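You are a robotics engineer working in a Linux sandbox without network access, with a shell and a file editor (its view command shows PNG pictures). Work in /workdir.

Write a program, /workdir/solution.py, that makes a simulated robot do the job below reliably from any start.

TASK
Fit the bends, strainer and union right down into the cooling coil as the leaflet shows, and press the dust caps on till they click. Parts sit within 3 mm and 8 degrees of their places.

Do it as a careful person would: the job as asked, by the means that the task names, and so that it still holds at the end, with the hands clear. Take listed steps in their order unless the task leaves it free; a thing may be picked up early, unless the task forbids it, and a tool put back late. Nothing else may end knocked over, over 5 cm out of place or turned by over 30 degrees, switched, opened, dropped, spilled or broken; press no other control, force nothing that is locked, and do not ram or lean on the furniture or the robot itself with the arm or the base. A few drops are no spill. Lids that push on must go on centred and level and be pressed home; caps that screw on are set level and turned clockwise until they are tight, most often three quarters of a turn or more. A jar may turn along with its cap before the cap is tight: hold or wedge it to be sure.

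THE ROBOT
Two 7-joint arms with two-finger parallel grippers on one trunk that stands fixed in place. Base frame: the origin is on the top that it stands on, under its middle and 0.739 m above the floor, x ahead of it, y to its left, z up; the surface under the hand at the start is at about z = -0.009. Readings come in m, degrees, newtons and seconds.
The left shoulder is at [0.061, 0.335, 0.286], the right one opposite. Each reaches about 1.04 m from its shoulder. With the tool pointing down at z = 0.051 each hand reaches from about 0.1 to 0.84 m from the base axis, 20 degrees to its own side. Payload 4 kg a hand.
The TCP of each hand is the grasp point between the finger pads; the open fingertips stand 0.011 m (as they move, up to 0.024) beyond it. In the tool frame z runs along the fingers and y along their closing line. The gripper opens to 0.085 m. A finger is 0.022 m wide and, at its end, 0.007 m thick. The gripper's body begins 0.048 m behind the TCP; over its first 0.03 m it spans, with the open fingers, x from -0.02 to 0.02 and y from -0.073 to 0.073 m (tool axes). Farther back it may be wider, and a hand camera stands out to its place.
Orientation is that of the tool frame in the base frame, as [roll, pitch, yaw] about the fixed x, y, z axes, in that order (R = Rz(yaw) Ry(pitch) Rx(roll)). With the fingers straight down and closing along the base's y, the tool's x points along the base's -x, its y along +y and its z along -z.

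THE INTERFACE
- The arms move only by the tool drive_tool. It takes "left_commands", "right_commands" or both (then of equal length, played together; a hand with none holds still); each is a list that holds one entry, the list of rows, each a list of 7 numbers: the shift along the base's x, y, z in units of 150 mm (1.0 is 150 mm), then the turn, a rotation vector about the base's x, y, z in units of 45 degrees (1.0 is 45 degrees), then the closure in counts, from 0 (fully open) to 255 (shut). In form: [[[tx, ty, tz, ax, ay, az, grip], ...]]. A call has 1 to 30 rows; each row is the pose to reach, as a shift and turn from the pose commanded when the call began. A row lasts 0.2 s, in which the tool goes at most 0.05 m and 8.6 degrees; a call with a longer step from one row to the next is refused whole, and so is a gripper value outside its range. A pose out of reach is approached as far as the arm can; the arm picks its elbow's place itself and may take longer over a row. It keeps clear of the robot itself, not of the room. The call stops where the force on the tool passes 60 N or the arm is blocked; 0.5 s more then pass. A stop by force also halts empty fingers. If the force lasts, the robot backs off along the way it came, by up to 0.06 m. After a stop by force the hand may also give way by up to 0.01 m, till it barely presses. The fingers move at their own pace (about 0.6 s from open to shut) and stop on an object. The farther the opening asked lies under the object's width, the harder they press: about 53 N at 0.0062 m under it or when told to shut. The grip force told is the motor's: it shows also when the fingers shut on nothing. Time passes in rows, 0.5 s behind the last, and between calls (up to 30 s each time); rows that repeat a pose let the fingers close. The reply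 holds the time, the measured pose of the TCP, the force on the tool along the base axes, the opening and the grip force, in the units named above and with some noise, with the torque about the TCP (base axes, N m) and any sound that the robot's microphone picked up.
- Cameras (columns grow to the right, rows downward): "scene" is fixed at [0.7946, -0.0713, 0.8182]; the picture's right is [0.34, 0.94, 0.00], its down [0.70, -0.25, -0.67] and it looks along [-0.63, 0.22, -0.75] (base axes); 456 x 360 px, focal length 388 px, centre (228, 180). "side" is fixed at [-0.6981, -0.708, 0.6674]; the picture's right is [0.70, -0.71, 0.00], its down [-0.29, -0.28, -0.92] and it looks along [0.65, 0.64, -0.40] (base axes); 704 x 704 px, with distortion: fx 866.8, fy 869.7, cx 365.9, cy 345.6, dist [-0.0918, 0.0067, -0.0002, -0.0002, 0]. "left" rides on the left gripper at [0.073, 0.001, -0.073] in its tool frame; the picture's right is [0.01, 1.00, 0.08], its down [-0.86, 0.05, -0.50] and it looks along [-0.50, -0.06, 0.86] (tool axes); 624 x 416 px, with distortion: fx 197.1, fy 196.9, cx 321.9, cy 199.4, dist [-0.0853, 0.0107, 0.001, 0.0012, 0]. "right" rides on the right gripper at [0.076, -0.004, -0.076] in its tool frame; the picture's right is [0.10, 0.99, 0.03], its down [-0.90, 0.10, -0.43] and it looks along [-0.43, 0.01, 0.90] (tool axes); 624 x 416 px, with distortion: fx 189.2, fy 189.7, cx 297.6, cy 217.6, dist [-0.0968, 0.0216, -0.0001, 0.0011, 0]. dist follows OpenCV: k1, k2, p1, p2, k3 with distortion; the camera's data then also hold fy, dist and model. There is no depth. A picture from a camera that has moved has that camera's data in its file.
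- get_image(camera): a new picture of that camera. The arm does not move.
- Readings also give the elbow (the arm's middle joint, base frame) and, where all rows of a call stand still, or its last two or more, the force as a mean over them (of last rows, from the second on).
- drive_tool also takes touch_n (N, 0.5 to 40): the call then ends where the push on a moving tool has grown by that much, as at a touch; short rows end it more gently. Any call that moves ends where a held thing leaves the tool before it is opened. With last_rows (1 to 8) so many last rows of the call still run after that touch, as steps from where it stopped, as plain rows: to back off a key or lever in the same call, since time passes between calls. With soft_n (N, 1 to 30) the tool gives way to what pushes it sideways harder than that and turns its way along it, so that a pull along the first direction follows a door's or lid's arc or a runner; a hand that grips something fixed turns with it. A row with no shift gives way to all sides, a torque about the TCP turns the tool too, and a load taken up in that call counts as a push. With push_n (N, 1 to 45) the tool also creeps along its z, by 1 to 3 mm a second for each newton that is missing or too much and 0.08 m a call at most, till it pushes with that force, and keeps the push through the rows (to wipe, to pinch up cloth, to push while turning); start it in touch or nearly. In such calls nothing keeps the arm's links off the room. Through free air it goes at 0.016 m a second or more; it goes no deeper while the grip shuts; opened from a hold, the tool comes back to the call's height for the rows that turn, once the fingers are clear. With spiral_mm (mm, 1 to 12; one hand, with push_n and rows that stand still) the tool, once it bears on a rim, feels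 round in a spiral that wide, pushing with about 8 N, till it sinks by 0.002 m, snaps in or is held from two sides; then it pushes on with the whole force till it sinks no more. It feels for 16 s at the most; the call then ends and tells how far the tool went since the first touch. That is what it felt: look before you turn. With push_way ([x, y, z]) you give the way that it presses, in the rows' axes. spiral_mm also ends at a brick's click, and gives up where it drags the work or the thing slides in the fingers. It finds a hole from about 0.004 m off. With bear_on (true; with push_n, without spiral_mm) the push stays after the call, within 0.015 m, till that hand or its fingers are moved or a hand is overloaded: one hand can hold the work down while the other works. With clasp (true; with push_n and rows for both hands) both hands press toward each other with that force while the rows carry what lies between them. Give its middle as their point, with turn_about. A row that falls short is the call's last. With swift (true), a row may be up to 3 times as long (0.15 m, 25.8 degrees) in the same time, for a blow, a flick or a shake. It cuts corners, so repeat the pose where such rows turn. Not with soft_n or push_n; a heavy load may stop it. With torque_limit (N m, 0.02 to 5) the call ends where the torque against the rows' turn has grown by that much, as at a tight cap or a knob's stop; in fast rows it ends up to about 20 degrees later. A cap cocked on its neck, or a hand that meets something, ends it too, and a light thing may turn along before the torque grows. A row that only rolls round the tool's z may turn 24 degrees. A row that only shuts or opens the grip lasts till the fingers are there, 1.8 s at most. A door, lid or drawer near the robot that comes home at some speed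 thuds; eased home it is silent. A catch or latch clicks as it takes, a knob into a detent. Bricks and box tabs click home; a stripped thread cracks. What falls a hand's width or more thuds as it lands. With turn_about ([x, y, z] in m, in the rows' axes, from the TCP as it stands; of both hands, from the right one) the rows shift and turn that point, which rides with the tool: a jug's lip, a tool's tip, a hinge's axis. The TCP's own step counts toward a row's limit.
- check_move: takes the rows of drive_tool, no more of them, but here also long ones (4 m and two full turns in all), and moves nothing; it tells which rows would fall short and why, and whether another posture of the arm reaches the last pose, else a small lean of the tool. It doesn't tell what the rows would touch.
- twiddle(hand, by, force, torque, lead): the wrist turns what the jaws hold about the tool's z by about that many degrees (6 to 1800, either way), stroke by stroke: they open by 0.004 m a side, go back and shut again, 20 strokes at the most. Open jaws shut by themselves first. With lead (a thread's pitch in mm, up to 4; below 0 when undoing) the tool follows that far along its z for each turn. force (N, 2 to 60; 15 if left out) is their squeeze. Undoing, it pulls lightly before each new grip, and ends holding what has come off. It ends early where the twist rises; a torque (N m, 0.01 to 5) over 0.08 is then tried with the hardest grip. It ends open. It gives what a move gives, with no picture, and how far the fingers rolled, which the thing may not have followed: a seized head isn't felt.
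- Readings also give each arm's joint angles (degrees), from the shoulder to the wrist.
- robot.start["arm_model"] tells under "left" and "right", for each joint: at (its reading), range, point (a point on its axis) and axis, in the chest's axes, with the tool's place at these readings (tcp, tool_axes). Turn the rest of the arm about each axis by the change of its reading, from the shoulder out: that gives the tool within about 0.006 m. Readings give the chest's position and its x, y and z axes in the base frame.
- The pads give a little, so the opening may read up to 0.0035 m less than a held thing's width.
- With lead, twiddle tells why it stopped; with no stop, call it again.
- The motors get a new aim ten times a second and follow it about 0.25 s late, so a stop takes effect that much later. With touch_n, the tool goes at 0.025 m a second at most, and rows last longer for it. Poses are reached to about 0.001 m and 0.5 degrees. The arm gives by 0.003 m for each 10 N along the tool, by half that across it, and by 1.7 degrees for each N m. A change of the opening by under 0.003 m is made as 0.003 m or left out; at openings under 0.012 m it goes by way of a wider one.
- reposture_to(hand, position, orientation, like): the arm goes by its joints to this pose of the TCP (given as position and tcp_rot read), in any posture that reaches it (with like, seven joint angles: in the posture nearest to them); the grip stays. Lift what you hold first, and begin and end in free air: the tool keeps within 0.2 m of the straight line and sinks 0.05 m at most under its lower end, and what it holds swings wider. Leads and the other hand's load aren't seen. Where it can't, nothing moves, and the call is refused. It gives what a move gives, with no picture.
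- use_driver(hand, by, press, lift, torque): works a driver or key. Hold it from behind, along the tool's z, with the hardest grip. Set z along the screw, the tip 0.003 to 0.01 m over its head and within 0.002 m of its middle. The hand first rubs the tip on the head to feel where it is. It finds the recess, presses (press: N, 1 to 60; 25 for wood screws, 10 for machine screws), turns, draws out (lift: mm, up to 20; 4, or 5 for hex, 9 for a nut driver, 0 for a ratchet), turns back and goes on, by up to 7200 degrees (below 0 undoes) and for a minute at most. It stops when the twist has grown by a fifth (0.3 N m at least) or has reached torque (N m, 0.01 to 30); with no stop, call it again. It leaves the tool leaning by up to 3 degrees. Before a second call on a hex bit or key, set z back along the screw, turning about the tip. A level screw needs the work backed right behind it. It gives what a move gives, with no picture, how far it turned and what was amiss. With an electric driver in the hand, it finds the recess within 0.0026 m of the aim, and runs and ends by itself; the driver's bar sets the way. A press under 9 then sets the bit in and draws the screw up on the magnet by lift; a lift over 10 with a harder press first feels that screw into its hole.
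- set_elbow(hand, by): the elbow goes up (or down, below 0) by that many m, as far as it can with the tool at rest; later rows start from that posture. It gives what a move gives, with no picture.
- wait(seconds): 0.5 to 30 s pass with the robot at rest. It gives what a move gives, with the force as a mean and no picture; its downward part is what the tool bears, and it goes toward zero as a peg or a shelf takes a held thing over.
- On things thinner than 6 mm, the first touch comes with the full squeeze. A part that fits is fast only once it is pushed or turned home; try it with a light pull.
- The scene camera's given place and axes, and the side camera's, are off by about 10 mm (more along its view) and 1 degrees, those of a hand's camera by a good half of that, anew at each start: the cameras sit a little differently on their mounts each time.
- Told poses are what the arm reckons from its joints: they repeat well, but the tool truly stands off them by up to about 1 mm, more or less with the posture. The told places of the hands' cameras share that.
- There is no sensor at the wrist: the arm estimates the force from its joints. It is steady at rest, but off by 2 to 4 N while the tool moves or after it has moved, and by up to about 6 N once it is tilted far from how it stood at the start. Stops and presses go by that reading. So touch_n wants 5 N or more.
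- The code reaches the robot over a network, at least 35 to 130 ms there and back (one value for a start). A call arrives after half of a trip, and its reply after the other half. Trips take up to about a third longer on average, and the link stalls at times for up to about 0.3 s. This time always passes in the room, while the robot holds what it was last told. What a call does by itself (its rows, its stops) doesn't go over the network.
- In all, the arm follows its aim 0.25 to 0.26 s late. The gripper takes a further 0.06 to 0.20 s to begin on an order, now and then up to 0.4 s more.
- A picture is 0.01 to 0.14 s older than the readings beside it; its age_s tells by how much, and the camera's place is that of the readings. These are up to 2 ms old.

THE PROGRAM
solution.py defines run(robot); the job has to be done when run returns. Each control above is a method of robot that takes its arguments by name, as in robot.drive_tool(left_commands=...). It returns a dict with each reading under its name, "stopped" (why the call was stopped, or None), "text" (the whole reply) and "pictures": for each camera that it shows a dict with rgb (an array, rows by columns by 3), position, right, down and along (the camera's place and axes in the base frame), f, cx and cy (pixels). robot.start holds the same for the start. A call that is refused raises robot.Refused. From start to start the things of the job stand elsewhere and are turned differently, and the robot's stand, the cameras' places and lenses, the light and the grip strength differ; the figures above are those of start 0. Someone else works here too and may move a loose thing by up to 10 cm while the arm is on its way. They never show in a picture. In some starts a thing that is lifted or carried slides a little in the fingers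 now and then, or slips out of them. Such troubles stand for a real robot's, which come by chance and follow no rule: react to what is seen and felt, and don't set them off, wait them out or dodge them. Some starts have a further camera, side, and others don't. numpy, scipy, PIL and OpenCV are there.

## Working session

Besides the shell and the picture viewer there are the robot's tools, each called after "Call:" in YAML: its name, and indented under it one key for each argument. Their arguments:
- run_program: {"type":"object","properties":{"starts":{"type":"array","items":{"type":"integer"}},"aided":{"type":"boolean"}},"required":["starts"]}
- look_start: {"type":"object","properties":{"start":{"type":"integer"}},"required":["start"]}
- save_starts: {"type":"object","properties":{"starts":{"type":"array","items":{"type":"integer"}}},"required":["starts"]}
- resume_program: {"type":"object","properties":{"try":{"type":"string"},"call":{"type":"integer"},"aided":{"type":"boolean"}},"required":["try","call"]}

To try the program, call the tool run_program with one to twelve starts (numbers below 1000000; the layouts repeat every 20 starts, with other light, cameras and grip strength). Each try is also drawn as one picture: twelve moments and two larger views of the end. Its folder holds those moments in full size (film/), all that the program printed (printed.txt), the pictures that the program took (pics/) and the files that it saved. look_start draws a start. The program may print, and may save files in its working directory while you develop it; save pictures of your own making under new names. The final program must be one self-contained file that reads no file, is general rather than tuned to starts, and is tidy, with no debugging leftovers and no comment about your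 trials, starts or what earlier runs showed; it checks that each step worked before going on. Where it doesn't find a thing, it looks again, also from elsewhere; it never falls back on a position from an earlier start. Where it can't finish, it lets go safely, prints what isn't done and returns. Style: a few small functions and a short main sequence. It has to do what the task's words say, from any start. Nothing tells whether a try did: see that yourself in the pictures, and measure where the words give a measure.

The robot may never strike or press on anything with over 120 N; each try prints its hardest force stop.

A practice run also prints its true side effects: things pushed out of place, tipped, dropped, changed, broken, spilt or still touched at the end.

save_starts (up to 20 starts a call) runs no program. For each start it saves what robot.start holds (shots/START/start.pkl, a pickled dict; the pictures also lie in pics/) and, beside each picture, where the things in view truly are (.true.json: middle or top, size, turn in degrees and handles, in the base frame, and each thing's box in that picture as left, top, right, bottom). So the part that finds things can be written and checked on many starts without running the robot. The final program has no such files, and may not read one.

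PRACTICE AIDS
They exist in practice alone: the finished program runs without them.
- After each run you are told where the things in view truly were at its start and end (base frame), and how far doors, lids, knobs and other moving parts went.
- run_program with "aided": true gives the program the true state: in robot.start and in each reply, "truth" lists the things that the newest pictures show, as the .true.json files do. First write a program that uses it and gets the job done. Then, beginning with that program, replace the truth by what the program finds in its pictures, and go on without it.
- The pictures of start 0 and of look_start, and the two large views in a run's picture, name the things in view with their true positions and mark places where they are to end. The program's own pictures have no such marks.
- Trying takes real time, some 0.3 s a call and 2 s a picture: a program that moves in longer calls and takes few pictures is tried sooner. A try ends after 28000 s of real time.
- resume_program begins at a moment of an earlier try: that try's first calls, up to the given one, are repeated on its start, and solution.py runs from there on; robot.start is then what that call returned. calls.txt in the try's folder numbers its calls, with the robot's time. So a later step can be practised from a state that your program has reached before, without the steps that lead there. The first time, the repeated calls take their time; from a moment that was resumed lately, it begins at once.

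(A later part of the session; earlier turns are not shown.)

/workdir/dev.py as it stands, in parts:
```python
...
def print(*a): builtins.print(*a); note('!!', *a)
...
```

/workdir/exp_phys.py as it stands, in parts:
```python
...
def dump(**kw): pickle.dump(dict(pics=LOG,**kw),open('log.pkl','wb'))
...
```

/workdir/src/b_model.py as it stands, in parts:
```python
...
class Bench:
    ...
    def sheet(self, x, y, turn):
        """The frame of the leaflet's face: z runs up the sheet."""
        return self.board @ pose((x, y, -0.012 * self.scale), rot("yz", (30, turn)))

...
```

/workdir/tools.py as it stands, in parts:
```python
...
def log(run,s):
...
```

```bash
cd /workdir && cat src/f_job.py
```

```text
# ---------------------------------------------------------------- getting to know the bench

def find_bench(arm):
    arm.other.park()
    for x, y, z, heading in ((0.33, 0.02, 0.3, 0), (0.36, -0.08, 0.32, -20), (0.3, 0.12, 0.34, 0),
                             (0.3, 0.02, 0.32, -160)):
        with suppress(Setback):
            arm.swing(pose((x, y, z), rot("z", heading) @ DOWN))
            if bench := spot_coil([arm.look()]):
                return bench
    raise Setback("the coil is not to be seen")


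def touch_rim(arm, bench):
    """The height of the sockets' rims, felt with the shut fingers."""
    arm.set_fingers(0)
    for socket, heading in product(FAR[[3, 5, 1]], (90, 0, 180)):
        axes = bench.frame[:3, :3] @ rot("z", heading * arm.side) @ DOWN
        tool = pose(bench.point(socket) + Z * fingertip(0), axes)
        with suppress(Setback):
            arm.travel(bench, shifted(tool, Z * 0.035))
            arm.feel(shifted(tool, -Z * 0.025), 6, 1.5 * MM)
            height, touched = arm.tool[2, 3] - fingertip(0), arm.stopped
            arm.move(hover(tool))
            if touched:
                return height
    raise Setback("the coil is not where it was seen")


def calibrate(arm, bench):
    """Learn how the hand's camera truly sits, and where the coil stands, by sight and touch."""
    slack, views = [20, 20, 0, 4, 6, 15, 15, 15, 1, 1, 1], []
    for turn in (0, 35, -35):
        views += arm.look_round(bench, [
            (bench.point((0, y, RIM)), (heading + turn) * arm.side, height) for y, heading, height in (
                (-0.06, 5, 0.07), (0.06, 15, 0.16), (0, 90, 0.1), (0.05, 170, 0.07), (-0.05, 180, 0.16))])
        if len(views) >= 4 and fit_coil(views, bench, slack, (24, 6, 0)):
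            higher = touch_rim(arm, bench) - bench.point(Z * RIM)[2]
            bench.frame = shifted(bench.frame, Z * higher)
            arm.mount[:3] += views[0].told[2, :3] * higher / MM
            fit_coil(views, bench, slack, (6, 0))
            return views
    raise Setback(f"the {arm.name} camera does not show the coil clearly")


def view_from_above(arm, bench, x, y, headings=range(0, 360, 60)):
    return arm.look_round(bench, [(bench.point((x, y, 0)), heading, 0.24) for heading in headings])


def view_closely(arm, bench, point, headings=range(45, 360, 90)):
    views = arm.look_round(bench, [(point, heading, 0.07, 0.85) for heading in headings])
    return [Cutout(view, bench) for view in views]


def examine(arm, bench, part):
    """Take a close look at how a part lies; tells whether it is there at all."""
    cutouts = view_closely(arm, bench, part.middle())
    if len(cutouts) < 3:
        cutouts += view_closely(arm.other, bench, part.middle())
    cutouts = [cutout.without(bench.others(part)) for cutout in cutouts]
    if len(cutouts) < 2:
        return True
    seen = (locate if part.kind.tint == METAL else locate_cap)(cutouts, bench, part)
    note('examine', part.kind.name, len(cutouts), ((seen.middle() - part.middle()) / MM).round(1), round(angle(seen.frame[:3, 2], Z)), round(seen.share, 2)) #DBG
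    if seen.share > FAINT:
        part.frame = seen.frame
    return seen.share > FAINT


def take_stock(arms, bench, views):
    """Find the loose parts in these views, and farther afield where some are missing."""
    cutouts = [Cutout(view, bench) for view in views]
    for farther in ([], [(0.12, 0.05), (-0.13, 0.12), (-0.08, 0.46), (0.14, 0.42)]):
        for arm, (x, y) in product(arms, farther):
            views = view_from_above(arm, bench, x, y * arm.side, range(30, 360, 90))
            cutouts += [Cutout(view, bench) for view in views]
        bench.loose = find_parts(cutouts, bench)
        bench.loose = [part for part in sorted(bench.loose, key=lambda part: -part.middle()[1])
                       if not part.needs_close_look()
                       or examine(arms[int(part.middle()[1] > bench.frame[1, 3])], bench, part)]
        if len(bench.loose) == len(bench.wanted()):
            break


def get_to_know(arms):
    right, left = arms
    bench = find_bench(right)
    views = calibrate(right, bench) + view_from_above(right, bench, 0, -0.25)
    seen_from_left = copy(bench)
    left_views = calibrate(left, seen_from_left)
    left.offset = bench.point(Z * RIM) - seen_from_left.point(Z * RIM)
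    for view in left_views:
        view.told = shifted(view.told, left.offset)
    views += left_views + view_from_above(left, bench, 0, 0.25)
    bench.first_frame = bench.frame
    find_neighbours(views, bench)
    take_stock(arms, bench, views)
    return bench


def follow_coil(cutouts, bench):
    """The coil may shift while it is worked on."""
    views = [cutout.view for cutout in cutouts]
    if len(views) > 3 and (rough := spot_coil(views, bench.point(Z * RIM)[2], [bench.scale])):
        if cdist(rough.point(SOCKETS), bench.point(SOCKETS)).min(1).clip(max=6 * MM).mean() > 3.5 * MM:
            note('RESPOT', (rough.frame - bench.frame)[:3, 3]) #DBG
            bench.frame = rough.frame
    if views:
        fit_coil(views, bench, [2, 2, 0, 0.5] + [0] * 7, (8, 0), [part.balls() for part in bench.fitted()])


def crooked_bends(cutouts, bench):
    """The steps whose bend is seen out of line with the other bends."""
    shifts = {}
    for step in (step for step in bench.placed if step.kind is BEND):
        bend, own = bench.seated(step), [cutout.without(bench.fitted(step)) for cutout in cutouts]
        shifts[step] = fit_part(own, bend, (5, 5, 5, 0, 0, 0)).middle() - bend.middle()
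    return [step for step in shifts if length(shifts[step] - np.median(list(shifts.values()), 0)) > 2.5 * MM]


def check_coil(arms, bench):
    """Look the coil over and reopen each step whose part is not in its place."""
    arm = min(arms, key=lambda arm: arm.parked)
    cutouts = view_closely(arm, bench, bench.point(Z * (RIM + 0.04)), range(0, 360, 60))
    follow_coil(cutouts, bench)
    cutouts = [Cutout(cutout.view, bench) for cutout in cutouts]
    bench.placed = [step for step in bench.placed if not absent(cutouts, bench.seated(step), bench.fitted(step))]
    crooked = crooked_bends(cutouts, bench)
    note('crooked', [step.name for step in crooked]) #DBG
    bench.home = [step for step in bench.home if step in bench.placed and step not in crooked]
    return [cutout.view for cutout in cutouts]


def follow_fitting(arm, bench, step):
    """Take the coil's place from the fitting that is about to be capped."""
    fitting = bench.seated(step)
    cutouts = [cutout.without(bench.fitted(step)) for cutout in view_closely(arm, bench, fitting.middle())]
    seen = fit_part(cutouts, fitting, (2, 2, 0, 0, 0, 0))
    note('fitting', ((seen.middle() - fitting.middle()) / MM).round(1), support(cutouts, seen)) #DBG
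    if support(cutouts, seen)[1] < FAINT:
        raise Setback(f"the {step.name} is not in its place")
    bench.frame = shifted(bench.frame, seen.middle() - fitting.middle())


# ---------------------------------------------------------------- moving the parts

SEARCH = 1.7 * MM * np.array([(0, 0), (1, 0), (-1, 0), (0, 1), (0, -1), (2, 0), (-2, 0), (0, 0), (3, 0), (-3, 0),
                              (1, 1), (-1, -1), (1, -1), (-1, 1), (0, 2), (0, -2), (4, 0), (-4, 0), (0, 0)])


def pick(plan, bench):
    arm, part, take = plan.arm, plan.part, plan.hold.take(plan.part)
    arm.set_fingers(plan.opening)
    arm.travel(bench, hover(take))
    if absent([Cutout(arm.look(), bench)], part, bench.others(part)):
        raise Setback(f"the {part.kind.name} has been moved")
    arm.settle()
    if arm.feel(take, 10, 5 * MM) > 3 * MM:
        raise Setback(f"the fingers met something beside the {part.kind.name}")
    miss = (inverse(take) @ arm.tool)[:3, 3] * (1, 0, 1)
    arm.set_fingers(0)
    if abs(arm.width + MM - plan.hold.width) > 3.5 * MM:
        raise Setback(f"the fingers missed the {part.kind.name}")
    bench.loose.remove(part)
    arm.load = part.at(inverse(plan.hold.tool @ pose(miss)))
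    if arm.feel(shifted(arm.aim, Z * 0.025), 12, 5 * MM) > 5 * MM:
        arm.feel(take, 6, 2 * MM)
        arm.load = None
        raise Setback(f"the {part.kind.name} does not come free")


def let_go(arm):
    arm.load = None
    arm.set_fingers(arm.width + 7 * MM)
    arm.move(hover(arm.aim), step=0.02)


def set_down(arm, bench, goal):
    part = grounded(arm.load.at(goal), bench)
    put = part.frame @ inverse(arm.load.frame)
    arm.travel(bench, shifted(put, Z * 0.025))
    arm.feel(put, 5, MM)
    bench.loose.append(part)
    let_go(arm)


def press(arm, put, least, most):
    """Push down to a seat till it clicks or bears the least force (the most, where it sticks a
    little short). Tells whether it clicked, and how far it is short."""
    rest = arm.force
    arm.feel(put, 6, 1.5 * MM)
    clicked, entry, entry_aim = arm.heard_click(), arm.tool, arm.aim
    for _ in range(25):
        short, push = arm.tool[2, 3] - put[2, 3], arm.force - rest
        enough = 11 if short > 5.5 * MM else most if short > 2 * MM else least
        if clicked or push[2] > enough or short < -5 * MM:
            break
        aside = (0.6 * (entry - arm.tool)[:3, 3] + push * 0.05 * MM) * (1, 1, 0)
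        arm.drive([shifted(arm.aim, aside - Z * 2.5 * MM)] * 2)
        clicked = arm.heard_click()
    if clicked:
        arm.drive([shifted(arm.aim, -Z * 2 * MM)] * 2)
    arm.drive(line(arm.aim, shifted(entry_aim, Z * (arm.tool - entry)[2, 3]), 0.01))
    return clicked, short


def insert(plan, bench, step):
    arm, above = plan.arm, Z * (SOCKET_DEPTH + STAND_OFF)
    put = plan.goal @ inverse(arm.load.frame)
    arm.travel(bench, shifted(put, above))
    if step.fitting:
        held = arm.load.at(arm.tool @ arm.load.frame)
        seen = fit_part([Cutout(arm.look(), bench)], held, (0, 0, 5, 0, 0, 0), (10, 5, 3))
        note('slide', ((held.middle() - seen.middle()) / MM).round(1)) #DBG
        put = shifted(put, np.clip(held.middle() - seen.middle() - MM, 0, 8 * MM))
    rim = 0
    for aside in SEARCH:
        aim = shifted(put, aside @ [unit(np.cross(put[:3, 1], Z)), put[:3, 1]])
        arm.move(shifted(aim, above))
        arm.settle()
        clicked, short = press(arm, aim, 6, 9)
        note('press', *(aside / MM).round(1), clicked, round(short / MM, 1)) #DBG
        if clicked or -5 * MM < short < 5.5 * MM or rim > 0 and short < rim - 7.5 * MM:
            bench.placed.append(step)
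            if clicked or not step.fitting and abs(short) < 2 * MM:
                bench.home.append(step)
            let_go(arm)
            return
        rim = max(rim, short)
        arm.move(shifted(aim, above), step=0.01)
        if rim > 17.5 * MM:
            break
    raise Setback(f"the {step.kind.name} does not go home")


def confirm(arm, bench, step):
    part = bench.seated(step)
    cutouts = view_closely(arm, bench, part.middle(), (60, 180, 300))
    follow_coil(cutouts, bench)
    if absent(cutouts, part, bench.fitted(step)):
        raise Setback(f"the {step.kind.name} did not stay in its place")


def press_home(arms, bench, step):
    """Press on a part's top with the shut fingers till it is right down; a cap, till it clicks."""
    top = carry(bench.seated(step).frame, Z * step.kind.height * bench.scale)
    tools = [pose(top + Z * fingertip(0), rot("z", heading) @ DOWN) for heading in range(0, 360, 30)]
    room, tool = min(product([Room(arm, bench) for arm in arms], tools), key=lambda way: (
        way[0].cost(shifted(way[1], Z * 0.015), (0, 0)) + 5 * way[0].arm.parked))
    arm = room.arm
    arm.set_fingers(0)
    arm.travel(bench, shifted(tool, Z * 0.02))
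    arm.settle()
    clicked, short = press(arm, tool, *((50, 50) if step.fitting else (8, 30)))
    note('press top', clicked, round(short / MM, 1)) #DBG
    arm.move(hover(tool), step=0.01)
    if not (clicked or abs(short) < 2.5 * MM):
        if not step.fitting:
            bench.placed.remove(step)
        raise Setback(f"the {step.kind.name} does not go right down")
    bench.home.append(step)


def bring(arms, bench, step):
    """Put the part for a step in its place, or set it out so that this can be done."""
    plan = plan_step(arms, bench, step)
    if plan.part.needs_close_look():
        if step.fitting and plan.seats:
            follow_fitting(plan.arm, bench, step.fitting)
        if not examine(plan.arm, bench, plan.part):
            raise Setback(f"the {step.kind.name} has been moved")
        plan = plan_step(arms, bench, step)
    try:
        pick(plan, bench)
        if plan.seats:
            insert(plan, bench, step)
        else:
            set_down(plan.arm, bench, plan.goal)
    except Setback:
        back_out(plan, bench)
        raise
    if plan.seats:
        confirm(plan.arm, bench, step)


def back_out(plan, bench):
    """Put back what the hand holds, as gently as can be, and draw the hand away."""
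    arm = plan.arm
    arm.failed.append(plan.hold.take(plan.part))
    with suppress(Setback):
        if arm.load:
            set_down(arm, bench, plan.part.frame)
            return
    with suppress(Setback):
        if arm.load:
            arm.feel(shifted(arm.aim, -Z * arm.aim[2, 3]), 6, 4 * MM)
        let_go(arm)


# ---------------------------------------------------------------- the job

def pipe_up(arms, bench):
    setbacks = 0
    for _ in range(40):
        if not bench.to_do() or setbacks > 10:
            break
        step = bench.to_do()[0]
        try:
            (press_home if step in bench.placed else bring)(arms, bench, step)
            if not bench.to_do():
                check_coil(arms, bench)
        except Setback as setback:
            print(f"{step.name}: {setback}; looking again")
            setbacks += 1
            views = check_coil(arms, bench)
            views += [view for arm in arms for view in view_from_above(arm, bench, 0, 0.25 * arm.side)]
            take_stock(arms, bench, views)


def run(robot):
    arms = right, left = Arm(robot, "right"), Arm(robot, "left")
    right.other, left.other = left, right
    to_do = STEPS
    try:
        bench = get_to_know(arms)
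        try:
            pipe_up(arms, bench)
        finally:
            to_do = bench.to_do()
    except Setback as setback:
        print(setback)
    for arm in arms:
        with suppress(Setback):
            arm.park()
    print("Not done: " + ", ".join(step.name for step in to_do) if to_do else "All parts are fitted.")
```

```bash
cd /workdir && grep -v '^  #' runs/021_start203/out.txt | cut -c1-260 | head -40; cat tools.py t_lib.py t_ov.py s.sh
```

```text
FOUND 3 of 11 in 22 blue cap [ 284 -187   23] t131 0.57; red cap [ 275 -113   18] t0 0.26; union [ 313 -230   35] t0 0.26
top 0.024 -0.065 [(0, 208, 0.02), (90, 197, -0.0), (90, 200, -0.0), (90, 199, -0.01), (90, 197, -0.0)]
examine red cap 4 [-0.   0.6 -0. ] 0 0.76
top 0.008 -0.047 [(0, 350, 0.06), (90, 292, -0.01), (90, 286, 0.01), (90, 303, -0.01), (90, 290, -0.0)]
examine blue cap 4 [ 0.2  0.1 -4.6] 0 0.76
examine union 4 [ 0.2 -0.1 -0.3] 0 0.64
FOUND 3 of 11 in 54 blue cap [ 284 -187   18] t180 0.87; red cap [ 275 -112   18] t0 0.33; union [ 313 -230   35] t0 0.61
top 0.024 -0.079 [(0, 208, 0.05), (90, 195, -0.01), (90, 197, 0.01), (90, 198, 0.0), (90, 196, 0.0)]
examine red cap 4 [ 0.2  0.3 -0. ] 0 0.76
top 0.009 -0.061 [(4, 329, 0.05), (90, 307, -0.01), (90, 298, -0.0), (90, 308, -0.0), (90, 298, -0.0)]
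examine blue cap 4 [-0.3  0.2  0.7] 4 0.72
SETBACK no bend is to be seen pipe_up.bring.plan_step.plan_step
!! back bend 1: no bend is to be seen; looking again
crooked []
FOUND 4 of 11 in 18 blue cap [ 284 -187   23] t129 0.77; red cap [ 274 -112   18] t0 0.74; union [ 312 -230   35] t0 0.58; strainer [ 363 -102   39] t0 0.50
top 0.019 -0.087 [(0, 211, 0.04), (90, 168, -0.01), (90, 183, 0.0), (90, 183, 0.01), (90, 177, -0.03)]
examine red cap 4 [ 1.  -0.1  0. ] 0 0.82
top 0.009 -0.077 [(7, 347, 0.05), (90, 291, -0.01), (90, 287, 0.0), (90, 299, -0.01), (90, 288, 0.01)]
examine blue cap 4 [ 0.4 -0.2 -3.5] 7 0.76
FOUND 4 of 11 in 50 blue cap [ 284 -187   18] t0 0.80; red cap [ 274 -112   18] t0 0.76; union [ 314 -230   35] t0 0.62; strainer [ 363 -101   39] t0 0.56
top 0.02 -0.086 [(0, 215, 0.05), (90, 168, 0.01), (90, 184, 0.0), (90, 184, -0.02), (90, 178, 0.0)]
examine red cap 4 [ 1.  -0.1 -0. ] 0 0.82
top 0.008 -0.051 [(0, 340, 0.05), (90, 294, -0.01), (90, 260, -0.01), (90, 297, -0.01), (90, 290, 0.01)]
examine blue cap 4 [-0.6  0.3  0. ] 0 0.74
SETBACK no bend is to be seen pipe_up.bring.plan_step.plan_step
!! back bend 1: no bend is to be seen; looking again
crooked []
FOUND 4 of 11 in 18 blue cap [ 284 -186   24] t44 0.76; red cap [ 274 -112   18] t0 0.73; union [ 311 -230   35] t0 0.58; strainer [ 363 -102   39] t180 0.49
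examine strainer 4 [1.1 0.5 0. ] 180 0.53
top 0.012 -0.055 [(0, 212, 0.04), (90, 195, -0.04), (90, 195, 0.0), (90, 197, 0.02), (90, 189, 0.03)]
examine red cap 4 [ 0.5 -0.3  0. ] 0 0.82
top 0.01 -0.082 [(6, 345, -0.0), (90, 298, -0.0), (90, 294, -0.0), (90, 297, -0.02), (90, 290, -0.0)]
examine blue cap 4 [-0.1 -0.9 -4.2] 6 0.75
FOUND 4 of 11 in 50 blue cap [ 284 -187   18] t0 0.81; red cap [ 274 -112   18] t0 0.74; union [ 314 -230   35] t0 0.60; strainer [ 363 -101   39] t180 0.56
examine strainer 4 [1.  0.3 0. ] 180 0.55
top 0.011 -0.051 [(0, 211, 0.03), (90, 194, -0.02), (90, 195, -0.0), (90, 193, -0.01), (90, 191, 0.02)]
examine red cap 4 [ 0.7  0.  -0. ] 0 0.82
top 0.008 -0.048 [(0, 346, 0.05), (90, 300, -0.01), (90, 297, -0.0), (90, 304, -0.01), (90, 294, 0.0)]
examine blue cap 4 [-0.6  0.5  0. ] 0 0.75
SETBACK no bend is to be seen pipe_up.bring.plan_step.plan_step
import json, glob, pickle, numpy as np, cv2
def truth(s):
    out={}
    for f in sorted(glob.glob(f'/workdir/shots/{s}/pics/*.true.json')):
        for t in json.load(open(f))['things']:
            out[(t['name'],tuple(t['centre']))]=t
    return list(out.values())
def start(s): return pickle.load(open(f'/workdir/shots/{s}/start.pkl','rb'))
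def sheet(ims, cols, name):
    h=max(i.shape[0] for i in ims); w=max(i.shape[1] for i in ims)
    rows=(len(ims)+cols-1)//cols
    S=np.zeros((rows*h,cols*w,3),np.uint8)
    for k,i in enumerate(ims):
        if i.ndim==2: i=np.dstack([i]*3)
        S[k//cols*h:k//cols*h+i.shape[0],k%cols*w:k%cols*w+i.shape[1]]=i
    cv2.imwrite(name,S[...,::-1])
def project(p,P):
    P=np.asarray(P,float); d=P-np.asarray(p['position'])
    z=d@np.asarray(p['along']); x=d@np.asarray(p['right'])/z; y=d@np.asarray(p['down'])/z
    if 'dist' in p:
        k1,k2,p1,p2,k3=p['dist']; r=x*x+y*y; g=1+r*(k1+r*(k2+r*k3))
        x,y=x*g+2*p1*x*y+p2*(r+2*x*x), y*g+p1*(r+2*y*y)+2*p2*x*y
    return np.stack([p['cx']+p['f']*x,p['cy']+p.get('fy',p['f'])*y],-1)
SETS=[1001,0,3,6,10,5016,12,15]
def data(s): return pickle.load(open(glob.glob(f'/workdir/runs/00[56]_start{s}/log.pkl')[0],'rb'))
def crop(p,P,k=3,n=300,im=None):
    u=project(p,P); return cv2.warpAffine(p['rgb'] if im is None else im,np.array([[-k,0,n/2+k*u[0]],[0,-k,n/2+k*u[1]]]),(n,n),flags=cv2.INTER_CUBIC)
np.set_printoptions(precision=4,suppress=True,linewidth=200)
def log(run,s):
    f=open(glob.glob(f'/workdir/runs/{run:03d}_*t{s}/log.pkl')[0],'rb'); D=pickle.load(f)
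    if 'views' in D: return D
    V=[]
    while 1:
        try: V.append(pickle.load(f))
        except Exception: break
    last={v['hand']:v for v in V}
    for v in V: v['mount']=last[v['hand']]['mount']; v['offset']=last[v['hand']]['offset']
    return dict(views=V,truth=D['start'])
from tools import *
import tools,prog,time,sys,warnings; warnings.simplefilter("ignore")
from prog import *
KIND={'bend':BEND,'strainer':STRAINER,'union':UNION,'red dust':RED_CAP,'blue dust':BLUE_CAP}
BYNAME={s.kind.name:s.kind for s in STEPS}
def view(v): return View(v['picture'],v.get('offset',np.zeros(3)),v['mount'].copy(),v['balls'])
def bench_of(v,T=None):
    b=v['bench']; B=Bench(b['frame'].copy(),b['scale'],b['basket'],b['leaflet'],[Part(BYNAME[n],f,b['scale']) for n,f in b['loose']],[STEPS[i] for i in b['done']])
    if T:
        g=lambda n:[t for t in T if n in t['name']][0]
        t=g('basket'); l=carry(inverse(B.frame),t['centre']); B.basket=(l[1]-t['size'][1]/2,t['foot_top_z'][1]-B.frame[2,3])
        t=g('leaflet'); l=carry(inverse(B.frame),t['centre']); a=t['yaw']+90-turn_of(B.frame)[2]; l-=rot('z',a)@X*.0965; B.leaflet=(l[0],l[1],a)
    return B
def report(P,T,verbose=False):
    T=[(k,t) for n,k in KIND.items() for t in T if n in t['name']]; E=[]
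    for k,t in T:
        q=min([p for p in P if p.kind is k],key=lambda p:length(p.middle()-t['centre']),default=None)
        if q is None or length(q.middle()-t['centre'])>.02: print('   MISSING',k.name,t['centre'],t['tilt'],[(p.kind.name,((p.middle()-t['centre'])/MM).round(),round(angle(p.frame[:3,2],Z)),'%.2f'%p.share,[(float(a),b) for a,b in p.rivals]) for p in P if length(p.middle()-t['centre'])<.03]); continue
        e=(q.middle()-t['centre'])/MM; tilt=angle(q.frame[:3,2],Z)
        dy=wrap(2*(np.degrees(np.arctan2(q.frame[1,1],q.frame[0,1]))-t['yaw']))/2 if k is BEND else 0
        sc=q.share; riv=getattr(q,'rivals',[])
        E.append([*e,dy,sc])
        if verbose or length(e)>2.5 or abs(dy)>4 or (abs(t['tilt']-tilt)>4 and 'cap' not in k.name) or sc<.35 or (riv and riv[0][0]>.85 and ('cap' not in k.name or riv[0][1]!=k.name)):
            print('  ',k.name,e.round(1),'yaw %.0f tilt %.0f/%d'%(dy,tilt,t['tilt']),'%.2f'%sc,[(float(a),b) for a,b in riv])
    for p in P:
        if min(length(p.middle()-t['centre']) for k,t in T if k is p.kind)>.02: print('   FALSE',p.kind.name,p.middle().round(3),round(angle(p.frame[:3,2],Z)),'%.2f'%p.share,round(p.area),[(float(a),b) for a,b in p.rivals])
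    E=np.array(E); print('   n',len(P),'mean',E.mean(0).round(2),'sd',E.std(0).round(2),flush=True)
from t_lib import *
def true_parts(T,b):
    out=[]
    for n,k in KIND.items():
        for t in T:
            if n in t['name'] and t['tilt']<8:
                out.append(Part(k,pose(np.array(t['centre'])-Z*k.height*b.scale/2,rot('z',t['yaw']+90)),b.scale))
    return out
def overlay(c,part,k=6,n=240,marks=False,at=None):
    v=c.view; u=v.pixels(part.middle() if at is None else at)
    im=v.picture['rgb'] if not marks else np.dstack([np.uint8(127+c.marks[...,part.kind.tint]*1.27)]*3)
    o=cv2.warpAffine(np.ascontiguousarray(im),np.array([[-k,0,n/2+k*u[0]],[0,-k,n/2+k*u[1]]]),(n,n),flags=cv2.INTER_CUBIC)
    d,_,_,(origin,cell)=c.shape(part)
    for cn in cv2.findContours(np.uint8(d),cv2.RETR_LIST,cv2.CHAIN_APPROX_NONE)[0]:
        for q in cn[::8,0]*cell+origin: cv2.circle(o,tuple(np.rint(n/2-k*(q-u)).astype(int)),1,(0,255,0),-1)
    return o
if __name__=='__main__':
    r,s=map(int,sys.argv[1].split('/')); D=log(r,s); V=[v for v in D['views'] if v['who'].startswith('view_half')]
    b=bench_of(V[-1],D['truth']); W=[Cutout(view(v),b,[]) for v in V]
    ims=[]; TP=true_parts(D['truth'],b)
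    for p in [TP[int(i)] for i in sys.argv[2:]]:
        for v in (W[:4] if p.kind is not BEND else W[6:10]):
            ims+= [overlay(v,p,5,180),overlay(v,p,5,180,True)]
    sheet(ims,8,'v/a.png')
#!/bin/bash
r=$(printf %03d $1); shift
for d in $(if [ $# = 0 ]; then ls -d runs/${r}_*; else for s in "$@"; do ls -d runs/${r}_*t$s; done; fi); do echo "== $d $(grep ^END $d/out.txt)"
grep -E '^(PLAN|DROP|SETBACK|press|slide|fitting|Trace|[A-Za-z]*Error)' $d/out.txt | sed -E 's/np.float64//g; s/ pipe_up.*//; s/ +/ /g; s/^(fitting \[[^]]*\]).*/\1/; s/slide \[ ?0. 0. ([^]]*)\]/slide \1/; s/ [0-9.]+s$//; s/(\.[0-9]{3})[0-9]/\1/g' | grep -vE 'final cost [0-9]\.[0-9] lean (0|15) (0|15)|^press 0.0 0.0 False -?[01]\.' | uniq | tr '\n' ';' | sed 's/PLAN /\n  /g'; echo; done
```

```bash
cd /workdir && cat > t203.py <<'E'
from t_lib import *
prog.note=lambda *a:None
f=open('runs/021_start203/log.pkl','rb'); D=pickle.load(f); V=[pickle.load(f) for _ in range(24)]
for i,v in enumerate(V): print(i,v['hand'],v['who'],v['mount'].round(2),v['offset'].round(4), v['bench'] and (v['bench']['frame'][:3,3].round(4),round(v['bench']['scale'],3),v['bench']['basket']))
sheet([V[i]['picture']['rgb'] for i in (2,7,13,18)],2,'v/a.png')
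E
python3 t203.py; cat dev.py
```

```text
0 right get_to_know.find_bench [0. 0. 0. 0. 0. 0.] [0. 0. 0.] None
1 right get_to_know.calibrate.look_round.look_at [0. 0. 0. 0. 0. 0.] [0. 0. 0.] (array([0.298, 0.082, 0.006]), np.float64(0.94), (0.345, 0.08))
2 right get_to_know.calibrate.look_round.look_at [0. 0. 0. 0. 0. 0.] [0. 0. 0.] (array([0.298, 0.082, 0.006]), np.float64(0.94), (0.345, 0.08))
3 right get_to_know.calibrate.look_round.look_at [0. 0. 0. 0. 0. 0.] [0. 0. 0.] (array([0.298, 0.082, 0.006]), np.float64(0.94), (0.345, 0.08))
4 right get_to_know.calibrate.look_round.look_at [0. 0. 0. 0. 0. 0.] [0. 0. 0.] (array([0.298, 0.082, 0.006]), np.float64(0.94), (0.345, 0.08))
5 right get_to_know.calibrate.look_round.look_at [0. 0. 0. 0. 0. 0.] [0. 0. 0.] (array([0.298, 0.082, 0.006]), np.float64(0.94), (0.345, 0.08))
6 right get_to_know.view_from_above.look_round.look_at [ 3.97 -0.28 -4.07 -0.37 -0.48  0.54] [0. 0. 0.] (array([0.2968, 0.0845, 0.011 ]), np.float64(0.939), (0.345, 0.08))
7 right get_to_know.view_from_above.look_round.look_at [ 3.97 -0.28 -4.07 -0.37 -0.48  0.54] [0. 0. 0.] (array([0.2968, 0.0845, 0.011 ]), np.float64(0.939), (0.345, 0.08))
8 right get_to_know.view_from_above.look_round.look_at [ 3.97 -0.28 -4.07 -0.37 -0.48  0.54] [0. 0. 0.] (array([0.2968, 0.0845, 0.011 ]), np.float64(0.939), (0.345, 0.08))
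9 right get_to_know.view_from_above.look_round.look_at [ 3.97 -0.28 -4.07 -0.37 -0.48  0.54] [0. 0. 0.] (array([0.2968, 0.0845, 0.011 ]), np.float64(0.939), (0.345, 0.08))
10 right get_to_know.view_from_above.look_round.look_at [ 3.97 -0.28 -4.07 -0.37 -0.48  0.54] [0. 0. 0.] (array([0.2968, 0.0845, 0.011 ]), np.float64(0.939), (0.345, 0.08))
11 right get_to_know.view_from_above.look_round.look_at [ 3.97 -0.28 -4.07 -0.37 -0.48  0.54] [0. 0. 0.] (array([0.2968, 0.0845, 0.011 ]), np.float64(0.939), (0.345, 0.08))
12 left get_to_know.calibrate.look_round.look_at [0. 0. 0. 0. 0. 0.] [0. 0. 0.] (array([0.2968, 0.0845, 0.011 ]), np.float64(0.939), (0.345, 0.08))
13 left get_to_know.calibrate.look_round.look_at [0. 0. 0. 0. 0. 0.] [0. 0. 0.] (array([0.2968, 0.0845, 0.011 ]), np.float64(0.939), (0.345, 0.08))
14 left get_to_know.calibrate.look_round.look_at [0. 0. 0. 0. 0. 0.] [0. 0. 0.] (array([0.2968, 0.0845, 0.011 ]), np.float64(0.939), (0.345, 0.08))
15 left get_to_know.calibrate.look_round.look_at [0. 0. 0. 0. 0. 0.] [0. 0. 0.] (array([0.2968, 0.0845, 0.011 ]), np.float64(0.939), (0.345, 0.08))
16 left get_to_know.calibrate.look_round.look_at [0. 0. 0. 0. 0. 0.] [0. 0. 0.] (array([0.2968, 0.0845, 0.011 ]), np.float64(0.939), (0.345, 0.08))
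17 left get_to_know.view_from_above.look_round.look_at [24.42 24.59 -4.25  3.39 -8.27 11.27] [0.0004 0.0143 0.0005] (array([0.2968, 0.0845, 0.011 ]), np.float64(0.939), (0.345, 0.08))
18 left get_to_know.view_from_above.look_round.look_at [24.42 24.59 -4.25  3.39 -8.27 11.27] [0.0004 0.0143 0.0005] (array([0.2968, 0.0845, 0.011 ]), np.float64(0.939), (0.345, 0.08))
19 left get_to_know.view_from_above.look_round.look_at [24.42 24.59 -4.25  3.39 -8.27 11.27] [0.0004 0.0143 0.0005] (array([0.2968, 0.0845, 0.011 ]), np.float64(0.939), (0.345, 0.08))
20 left get_to_know.view_from_above.look_round.look_at [24.42 24.59 -4.25  3.39 -8.27 11.27] [0.0004 0.0143 0.0005] (array([0.2968, 0.0845, 0.011 ]), np.float64(0.939), (0.345, 0.08))
21 left get_to_know.view_from_above.look_round.look_at [24.42 24.59 -4.25  3.39 -8.27 11.27] [0.0004 0.0143 0.0005] (array([0.2968, 0.0845, 0.011 ]), np.float64(0.939), (0.345, 0.08))
22 left get_to_know.view_from_above.look_round.look_at [24.42 24.59 -4.25  3.39 -8.27 11.27] [0.0004 0.0143 0.0005] (array([0.2968, 0.0845, 0.011 ]), np.float64(0.939), (0.345, 0.08))
23 right get_to_know.take_stock.examine.view_closely.look_round.look_at [ 3.97 -0.28 -4.07 -0.37 -0.48  0.54] [0. 0. 0.] (array([0.2968, 0.0845, 0.011 ]), np.float64(0.939), (np.float64(0.36450000000000005), np.float64(0.07200000000000001)))
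# ======== dev logging
import builtins, pickle, sys, time, traceback
np.set_printoptions(precision=4, suppress=True, linewidth=220)
_F = open('out.txt', 'w'); _LOG = open('log.pkl', 'wb'); _T = {'truth': None, 'time': 0}
def note(*a): builtins.print(*a, file=_F, flush=True)
def print(*a): builtins.print(*a); note('!!', *a)
def _who():
    f = sys._getframe(2); n = []
    while f and f.f_code.co_name != 'run':
        if f.f_code.co_name[0] not in '<_': n.append(f.f_code.co_name)
        f = f.f_back
    return '.'.join(n[::-1])
_read = Arm.read
def _read2(s, reply):
    _read(s, reply); _T['time'] = reply['time']; _T['n'] = _T.get('n', -2) + 1
    extra = [l for l in reply.get('text', '').split('\n') if not l.startswith(('time', 'left_', 'right_', 'chest', 'head '))]
    note('  #%d %.1f' % (_T['n'], reply['time']), s.name[0], _who(), (s.tool[:3, 3] * 1000).round(1), 'f', s.force, 'w', s.width, 'q', s.joints.round().astype(int), extra or '')
Arm.read = _read2
def _bench_state():
    f = sys._getframe(1)
    while f:
        b = f.f_locals.get('bench')
        if isinstance(b, Bench):
            return dict(frame=b.frame.copy(), scale=b.scale, basket=b.basket, leaflet=b.leaflet, done=[STEPS.index(s) for s in b.placed], loose=[(p.kind.name, p.frame.copy()) for p in b.loose])
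        f = f.f_back
_look = Arm.look
def _look2(s):
    v = _look(s); _T['n'] += 1
    _T['v'] = _T.get('v', -1) + 1
    pickle.dump(dict(picture=v.picture, offset=s.offset, call=_T['n'], mount=s.mount, balls=v.robot_balls, tool=s.tool.copy(), width=s.width, hand=s.name, who=_who(), truth=_T['truth'], time=_T['time'],
                     bench=_bench_state(), load=s.load and (s.load.kind.name, s.load.frame.copy())), _LOG); _LOG.flush()
    note('  #%d picture %d' % (_T['n'], _T['v']), _who())
    return v
Arm.look = _look2
_plan_step = plan_step
def plan_step(arms, bench, step):
    t = time.time(); p = _plan_step(arms, bench, step)
    note('PLAN', step.name, p.arm.name, 'final' if p.seats else 'staging', 'cost %.1f lean %.0f %.0f' % (p.cost, lean(p.hold.take(p.part)), lean(p.goal @ p.hold.tool)), p.part.middle(), 'tilt', round(angle(p.part.frame[:3, 2], Z)), 'w', round(p.hold.width, 4), 'c', p.hold.cost, p.hold.skew, '%.1fs' % (time.time() - t))
    return p
_find_parts = find_parts
def find_parts(cutouts, bench):
    P = _find_parts(cutouts, bench)
    note('FOUND', len(P), 'of', len(bench.wanted()), 'in', len(cutouts), '; '.join('%s %s t%d %.2f' % (p.kind.name, (p.middle() * 1000).round().astype(int), round(angle(p.frame[:3, 2], Z)), p.share) for p in P))
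    return P
_Setback = Setback
class Setback(_Setback):
    def __init__(s, *a): super().__init__(*a); note('SETBACK', *a, _who())
class _Robot:
    def __init__(s, r): s._r = r
    def __getattr__(s, n): return getattr(s._r, n)
    def get_image(s, **k):
        o = s._r.get_image(**k); _T['truth'] = o.get('truth'); return o
_run = run
def run(robot):
    _T['start'] = robot.start.get('truth'); _T['robot'] = robot; t = time.time(); pickle.dump(dict(start=_T['start']), _LOG)
    try: _run(_Robot(robot))
    except BaseException: note(traceback.format_exc()); builtins.print(traceback.format_exc()[-400:])
    finally:
        import resource; note('END real %.0f s, cpu %.0f s, %d MB' % (time.time() - t, time.process_time(), resource.getrusage(resource.RUSAGE_SELF).ru_maxrss // 1024))
```

View /workdir/v/a.png

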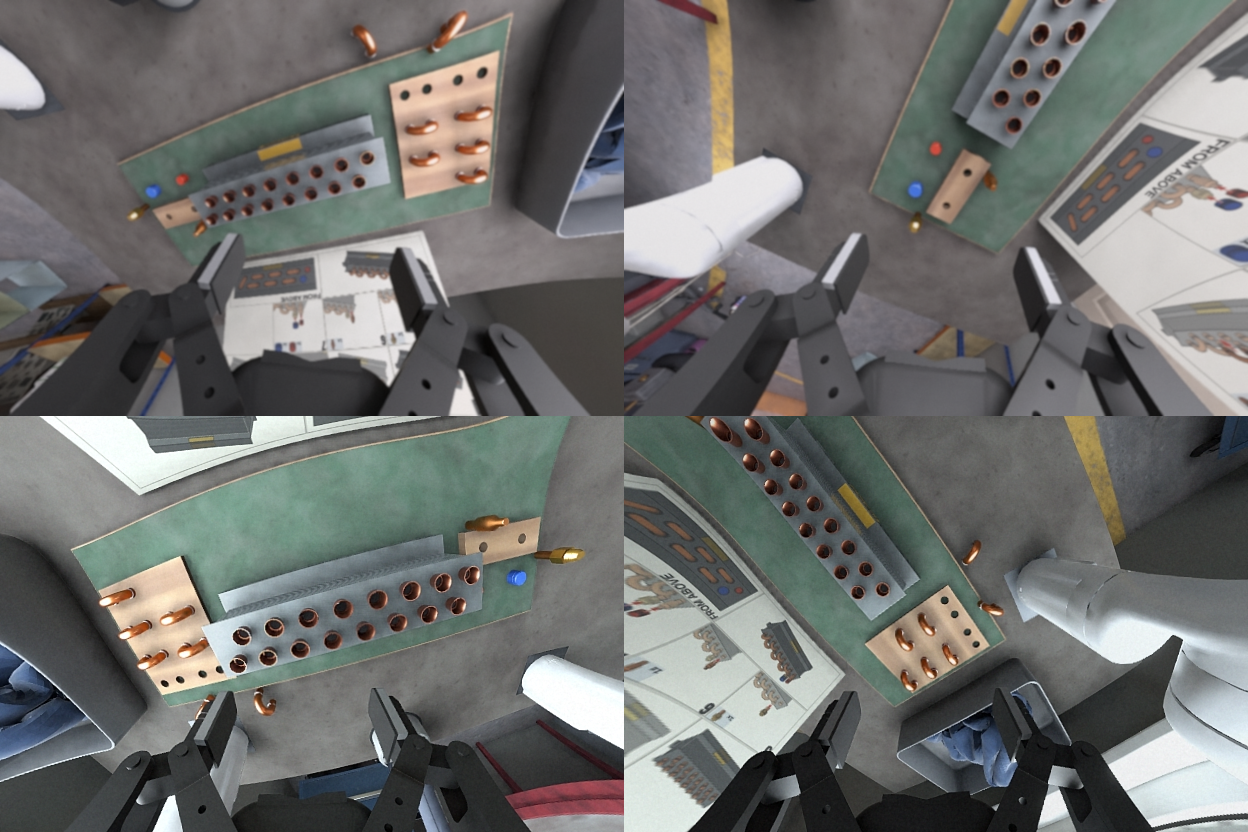

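```bash
cd /workdir && cat > t_calset.py <<'E'
import glob,pickle
out={}
for d in sorted(glob.glob('runs/0[12]*_start*/log.pkl')):
    try:
        f=open(d,'rb'); D=pickle.load(f)
        if 'views' in D: continue
        V=[]
        for _ in range(30):
            try: V.append(pickle.load(f))
            except Exception: break
    except Exception as e: print(d,e); continue
    s=int(d.split('start')[1].split('/')[0])
    C=[v for v in V if 'calibrate' in v['who'] or 'find_bench' in v['who']]
    R=[v for v in V if 'calibrate' not in v['who'] and 'find_bench' not in v['who']]
    if not C or len({v['hand'] for v in R})<2: continue
    res={v['hand']:(v['mount'],v['offset'],v['bench']) for v in R[::-1]}
    out[s]=(d,C,res)
    print(d,len(C),res['right'][0].round(1),res['left'][0].round(1),(res['left'][1]*1000).round(1))
pickle.dump(out,open('calset.pkl','wb'))
E
python3 t_calset.py; ls -la calset.pkl
```

```text
runs/016_start0/log.pkl 11 [-10.5  -1.3  -0.7  -0.4   0.2   0.5] [ 4.1  3.1  4.3 -0.  -0.3 -0.2] [0.1 0.4 0.2]
runs/016_start1/log.pkl 11 [-2.7  3.1 -1.3 -0.2  0.4  0.4] [ 1.4  3.3 -1.1  0.7 -0.2 -0.1] [-1.3  0.3 -0.3]
runs/016_start11/log.pkl 11 [-3.9  6.6  3.1 -0.1 -0.4  0.8] [ 1.3  2.8  1.8 -0.6 -0.5 -0.5] [ 0.6 -0.4  0.5]
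runs/016_start14/log.pkl 11 [-0.2  3.2 -9.8 -0.2  0.1  1.3] [-1.  -0.  -6.7 -0.2 -0.2 -0.1] [-0.9  0.5 -0.7]
runs/016_start16/log.pkl 11 [-1.9 -1.9  3.4 -0.2 -0.  -0.1] [ 0.2  3.7  6.6 -0.2 -0.2  0.7] [-0.2 -0.5 -0.2]
runs/016_start17/log.pkl 11 [-3.4 -1.3 -6.4 -0.1 -0.4 -0.3] [ 6.6  4.4 -3.3  0.2 -0.1  0.7] [ 0.5 -0.4 -0.1]
runs/016_start19/log.pkl 11 [ 1.9  3.1 10.9 -1.4  0.2  1.1] [-1.8 -1.   4.6  0.1 -0.4  0.1] [0.5 0.7 0.3]
runs/016_start5/log.pkl 11 [-0.7  2.3  1.  -0.2 -0.2  0.9] [-0.7 -0.6  9.8 -0.6 -0.5  1. ] [-1.2  1.2 -1.2]
runs/018_start17/log.pkl 11 [-3.5 -1.  -6.6 -0.  -0.4 -0.3] [ 6.6  3.2 -3.1 -0.1 -0.2  1.1] [ 0.3 -0.4  0.2]
runs/018_start24/log.pkl 11 [ 1.7 -4.8 13.6 -0.3  0.   1.6] [ 4.2 -2.9 -4.9 -0.3 -0.2 -0.2] [-0.4 -0.2 -0.1]
runs/018_start26/log.pkl 11 [-6.6  0.   6.7  0.4 -0.1  0.4] [-1.7 -1.2 -1.4 -0.2  0.7  0.1] [-0.2 -0.9 -0.5]
runs/018_start27/log.pkl 11 [ 1.5 -0.6  4.7 -0.2  0.1 -0.2] [ 3.4 -4.5 11.9  0.1  0.6  0.8] [0.9 0.1 0.5]
runs/018_start29/log.pkl 11 [-1.5 -3.1 -0.3 -0.3  0.3  0.6] [-1.1  2.4 -0.9  0.   0.5  0.2] [-0.2  0.4  0.6]
runs/018_start30/log.pkl 11 [ 0.7  9.5  1.7 -0.1  0.2  0.2] [-1.  -0.9 -4.  -0.1 -0.2  0.3] [-0.3  0.   0. ]
runs/018_start32/log.pkl 11 [-3.7  0.6 -7.9 -1.2 -0.3  0.8] [ 3.3 -0.6 -5.3 -0.2 -0.7 -0.2] [-0.4  0.1 -0.8]
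runs/018_start34/log.pkl 11 [-4.5  5.3 -7.2 -0.6  0.6  0.8] [ -1.5 -10.7   5.4  -0.8  -0.1  -0.2] [-0.3  1.3 -0.2]
runs/019_start22/log.pkl 11 [ 1.3 -1.1  8.8  0.2  0.  -0.4] [ 2.6 -4.4  2.9 -0.  -0.3  0.1] [ 0.4 -0.5  0.1]
runs/019_start25/log.pkl 11 [ 1.2 -0.7  1.1  0.  -0.2 -0.3] [ 3.   2.7  3.8 -0.1  0.4 -0.1] [-0.4 -0.5  0. ]
runs/019_start28/log.pkl 11 [-1.4 -0.8  6.  -0.1  0.4  0.4] [-0.6  1.4 -5.9  0.4 -0.2 -0.5] [-0.5  0.1 -1.4]
runs/019_start31/log.pkl 11 [-0.7 -1.6  3.6 -0.1 -0.7  0.3] [-0.4  0.6  4.8 -0.2 -0.4  0.5] [0.1 0.  0.2]
runs/019_start33/log.pkl 11 [ 0.5  4.3 12.6 -0.2 -0.   0.5] [-1.1  0.3  7.8 -0.   0.1 -0.1] [ 1.  -0.1  0. ]
runs/019_start35/log.pkl 11 [ 2.9  3.1  6.4 -0.6  0.3  1. ] [-0.2  1.9  3.5  0.2  0.6 -0.3] [-0.2  0.5  0. ]
runs/019_start38/log.pkl 11 [-0.3 -4.1 -5.  -0.8  0.2  0.6] [  1.9   6.8 -17.7   0.8  -0.2  -0.4] [0.2 0.3 0.2]
runs/019_start47/log.pkl 11 [-4.   4.3 -8.4 -1.2  0.1  0.6] [-2.6 -0.7 -8.4  0.2 -0.4  0. ] [-0.1 -0.2  0.1]
runs/020_start102/log.pkl 11 [-6.3 -0.8 15.9 -0.2  0.1  0.6] [ 1.7 -3.3 -9.7  0.2 -0.1  0.7] [-0.4 -0.   0. ]
runs/020_start103/log.pkl 11 [ 1.6 -6.5  3.9 -0.1  0.1  0.8] [ 3.6 -3.6 -9.5  0.5 -0.2  0.5] [-0.1 -0.8  0.2]
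runs/020_start105/log.pkl 11 [-6.2 -7.4 -0.8 -0.9 -0.1  0.6] [-1.8  5.2 -6.2  0.3  0.5 -0.7] [-0.5 -0.2  0. ]
runs/020_start106/log.pkl 11 [ -0.7   1.4 -10.6  -0.4  -0.3   1. ] [ 1.6 -0.  -3.   0.   0.   0.8] [-0.6  0.   0.1]
runs/020_start108/log.pkl 11 [-4.4 -1.3  4.5 -0.6 -0.1  0.3] [ 5.3 -1.9 -7.8  0.2  0.3  0.4] [-0.8  0.   0. ]
runs/020_start110/log.pkl 11 [-3.8  2.5 -5.1 -0.4 -0.7  0.5] [-2.7  4.2  9.9 -0.1 -0.1  0. ] [-0.   0.1 -0.4]
runs/020_start113/log.pkl 11 [ -1.9  -1.5 -10.6  -0.5  -0.3   0.4] [ 0.5  4.7 -5.   0.2 -0.2  1.2] [-0.1 -0.1 -0. ]
runs/020_start115/log.pkl 11 [10.2  0.6 -8.2 -0.8 -0.2  0.1] [-2.   1.  -2.   0.3  0.1  0. ] [ 0.8  0.3 -1. ]
runs/020_start117/log.pkl 11 [ 0.9  0.2  6.1 -0.7  0.3  0.9] [-2.1 -3.8 -2.7  0.6  0.2  0.4] [-0.7 -0.6  0. ]
runs/020_start118/log.pkl 11 [ 0.2 -7.   0.5 -0.4 -0.3 -0.4] [-1.7  0.3 -4.3 -0.5  0.1  0.3] [-0.2 -0.3 -0.3]
runs/021_start201/log.pkl 11 [-0.8 -1.4 -7.3 -0.   0.4  0.6] [-1.  -2.6 -2.7  0.7  0.6  0.2] [-0.3 -0.3 -0.8]
runs/021_start203/log.pkl 11 [ 4.  -0.3 -4.1 -0.4 -0.5  0.5] [24.4 24.6 -4.2  3.4 -8.3 11.3] [ 0.4 14.3  0.5]
runs/021_start205/log.pkl 11 [-0.5 -4.2 -3.3 -0.5  0.4  0.8] [ 0.2 -0.4  5.1 -0.1 -0.7  0.6] [-0.3  1.7 -0.7]
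runs/021_start206/log.pkl 11 [ 5.9 -3.7 -7.5 -0.   0.1  0.6] [-0.1 -3.6 -3.4 -0.1 -0.4 -0.3] [ 0.3  0.2 -0. ]
runs/021_start210/log.pkl 11 [ 1.7  5.  -1.4 -0.3 -0.3  0.2] [ 5.9 -2.2 -3.8  0.1 -0.1 -0.3] [-0.1  1.3  0.2]
runs/021_start213/log.pkl 11 [ 4.  -1.3 -2.7 -0.5 -0.3  0.5] [ 1.9  0.9 -3.8 -0.4  0.4  0.1] [0.1 1.4 1.2]
runs/021_start215/log.pkl 11 [-7.  -1.8 -5.4 -0.7  0.4  1.3] [-3.   5.5 -8.4 -0.1  0.3  0. ] [-0.9  1.5 -0.1]
runs/021_start217/log.pkl 11 [-1.4 -6.3  5.2 -0.7  0.1  0.5] [ 6.8  9.9 -4.3  0.5 -0.4 -0.7] [0.  0.8 0.4]
-rw-r--r-- 1 agent agent 354410715 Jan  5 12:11 calset.pkl
```

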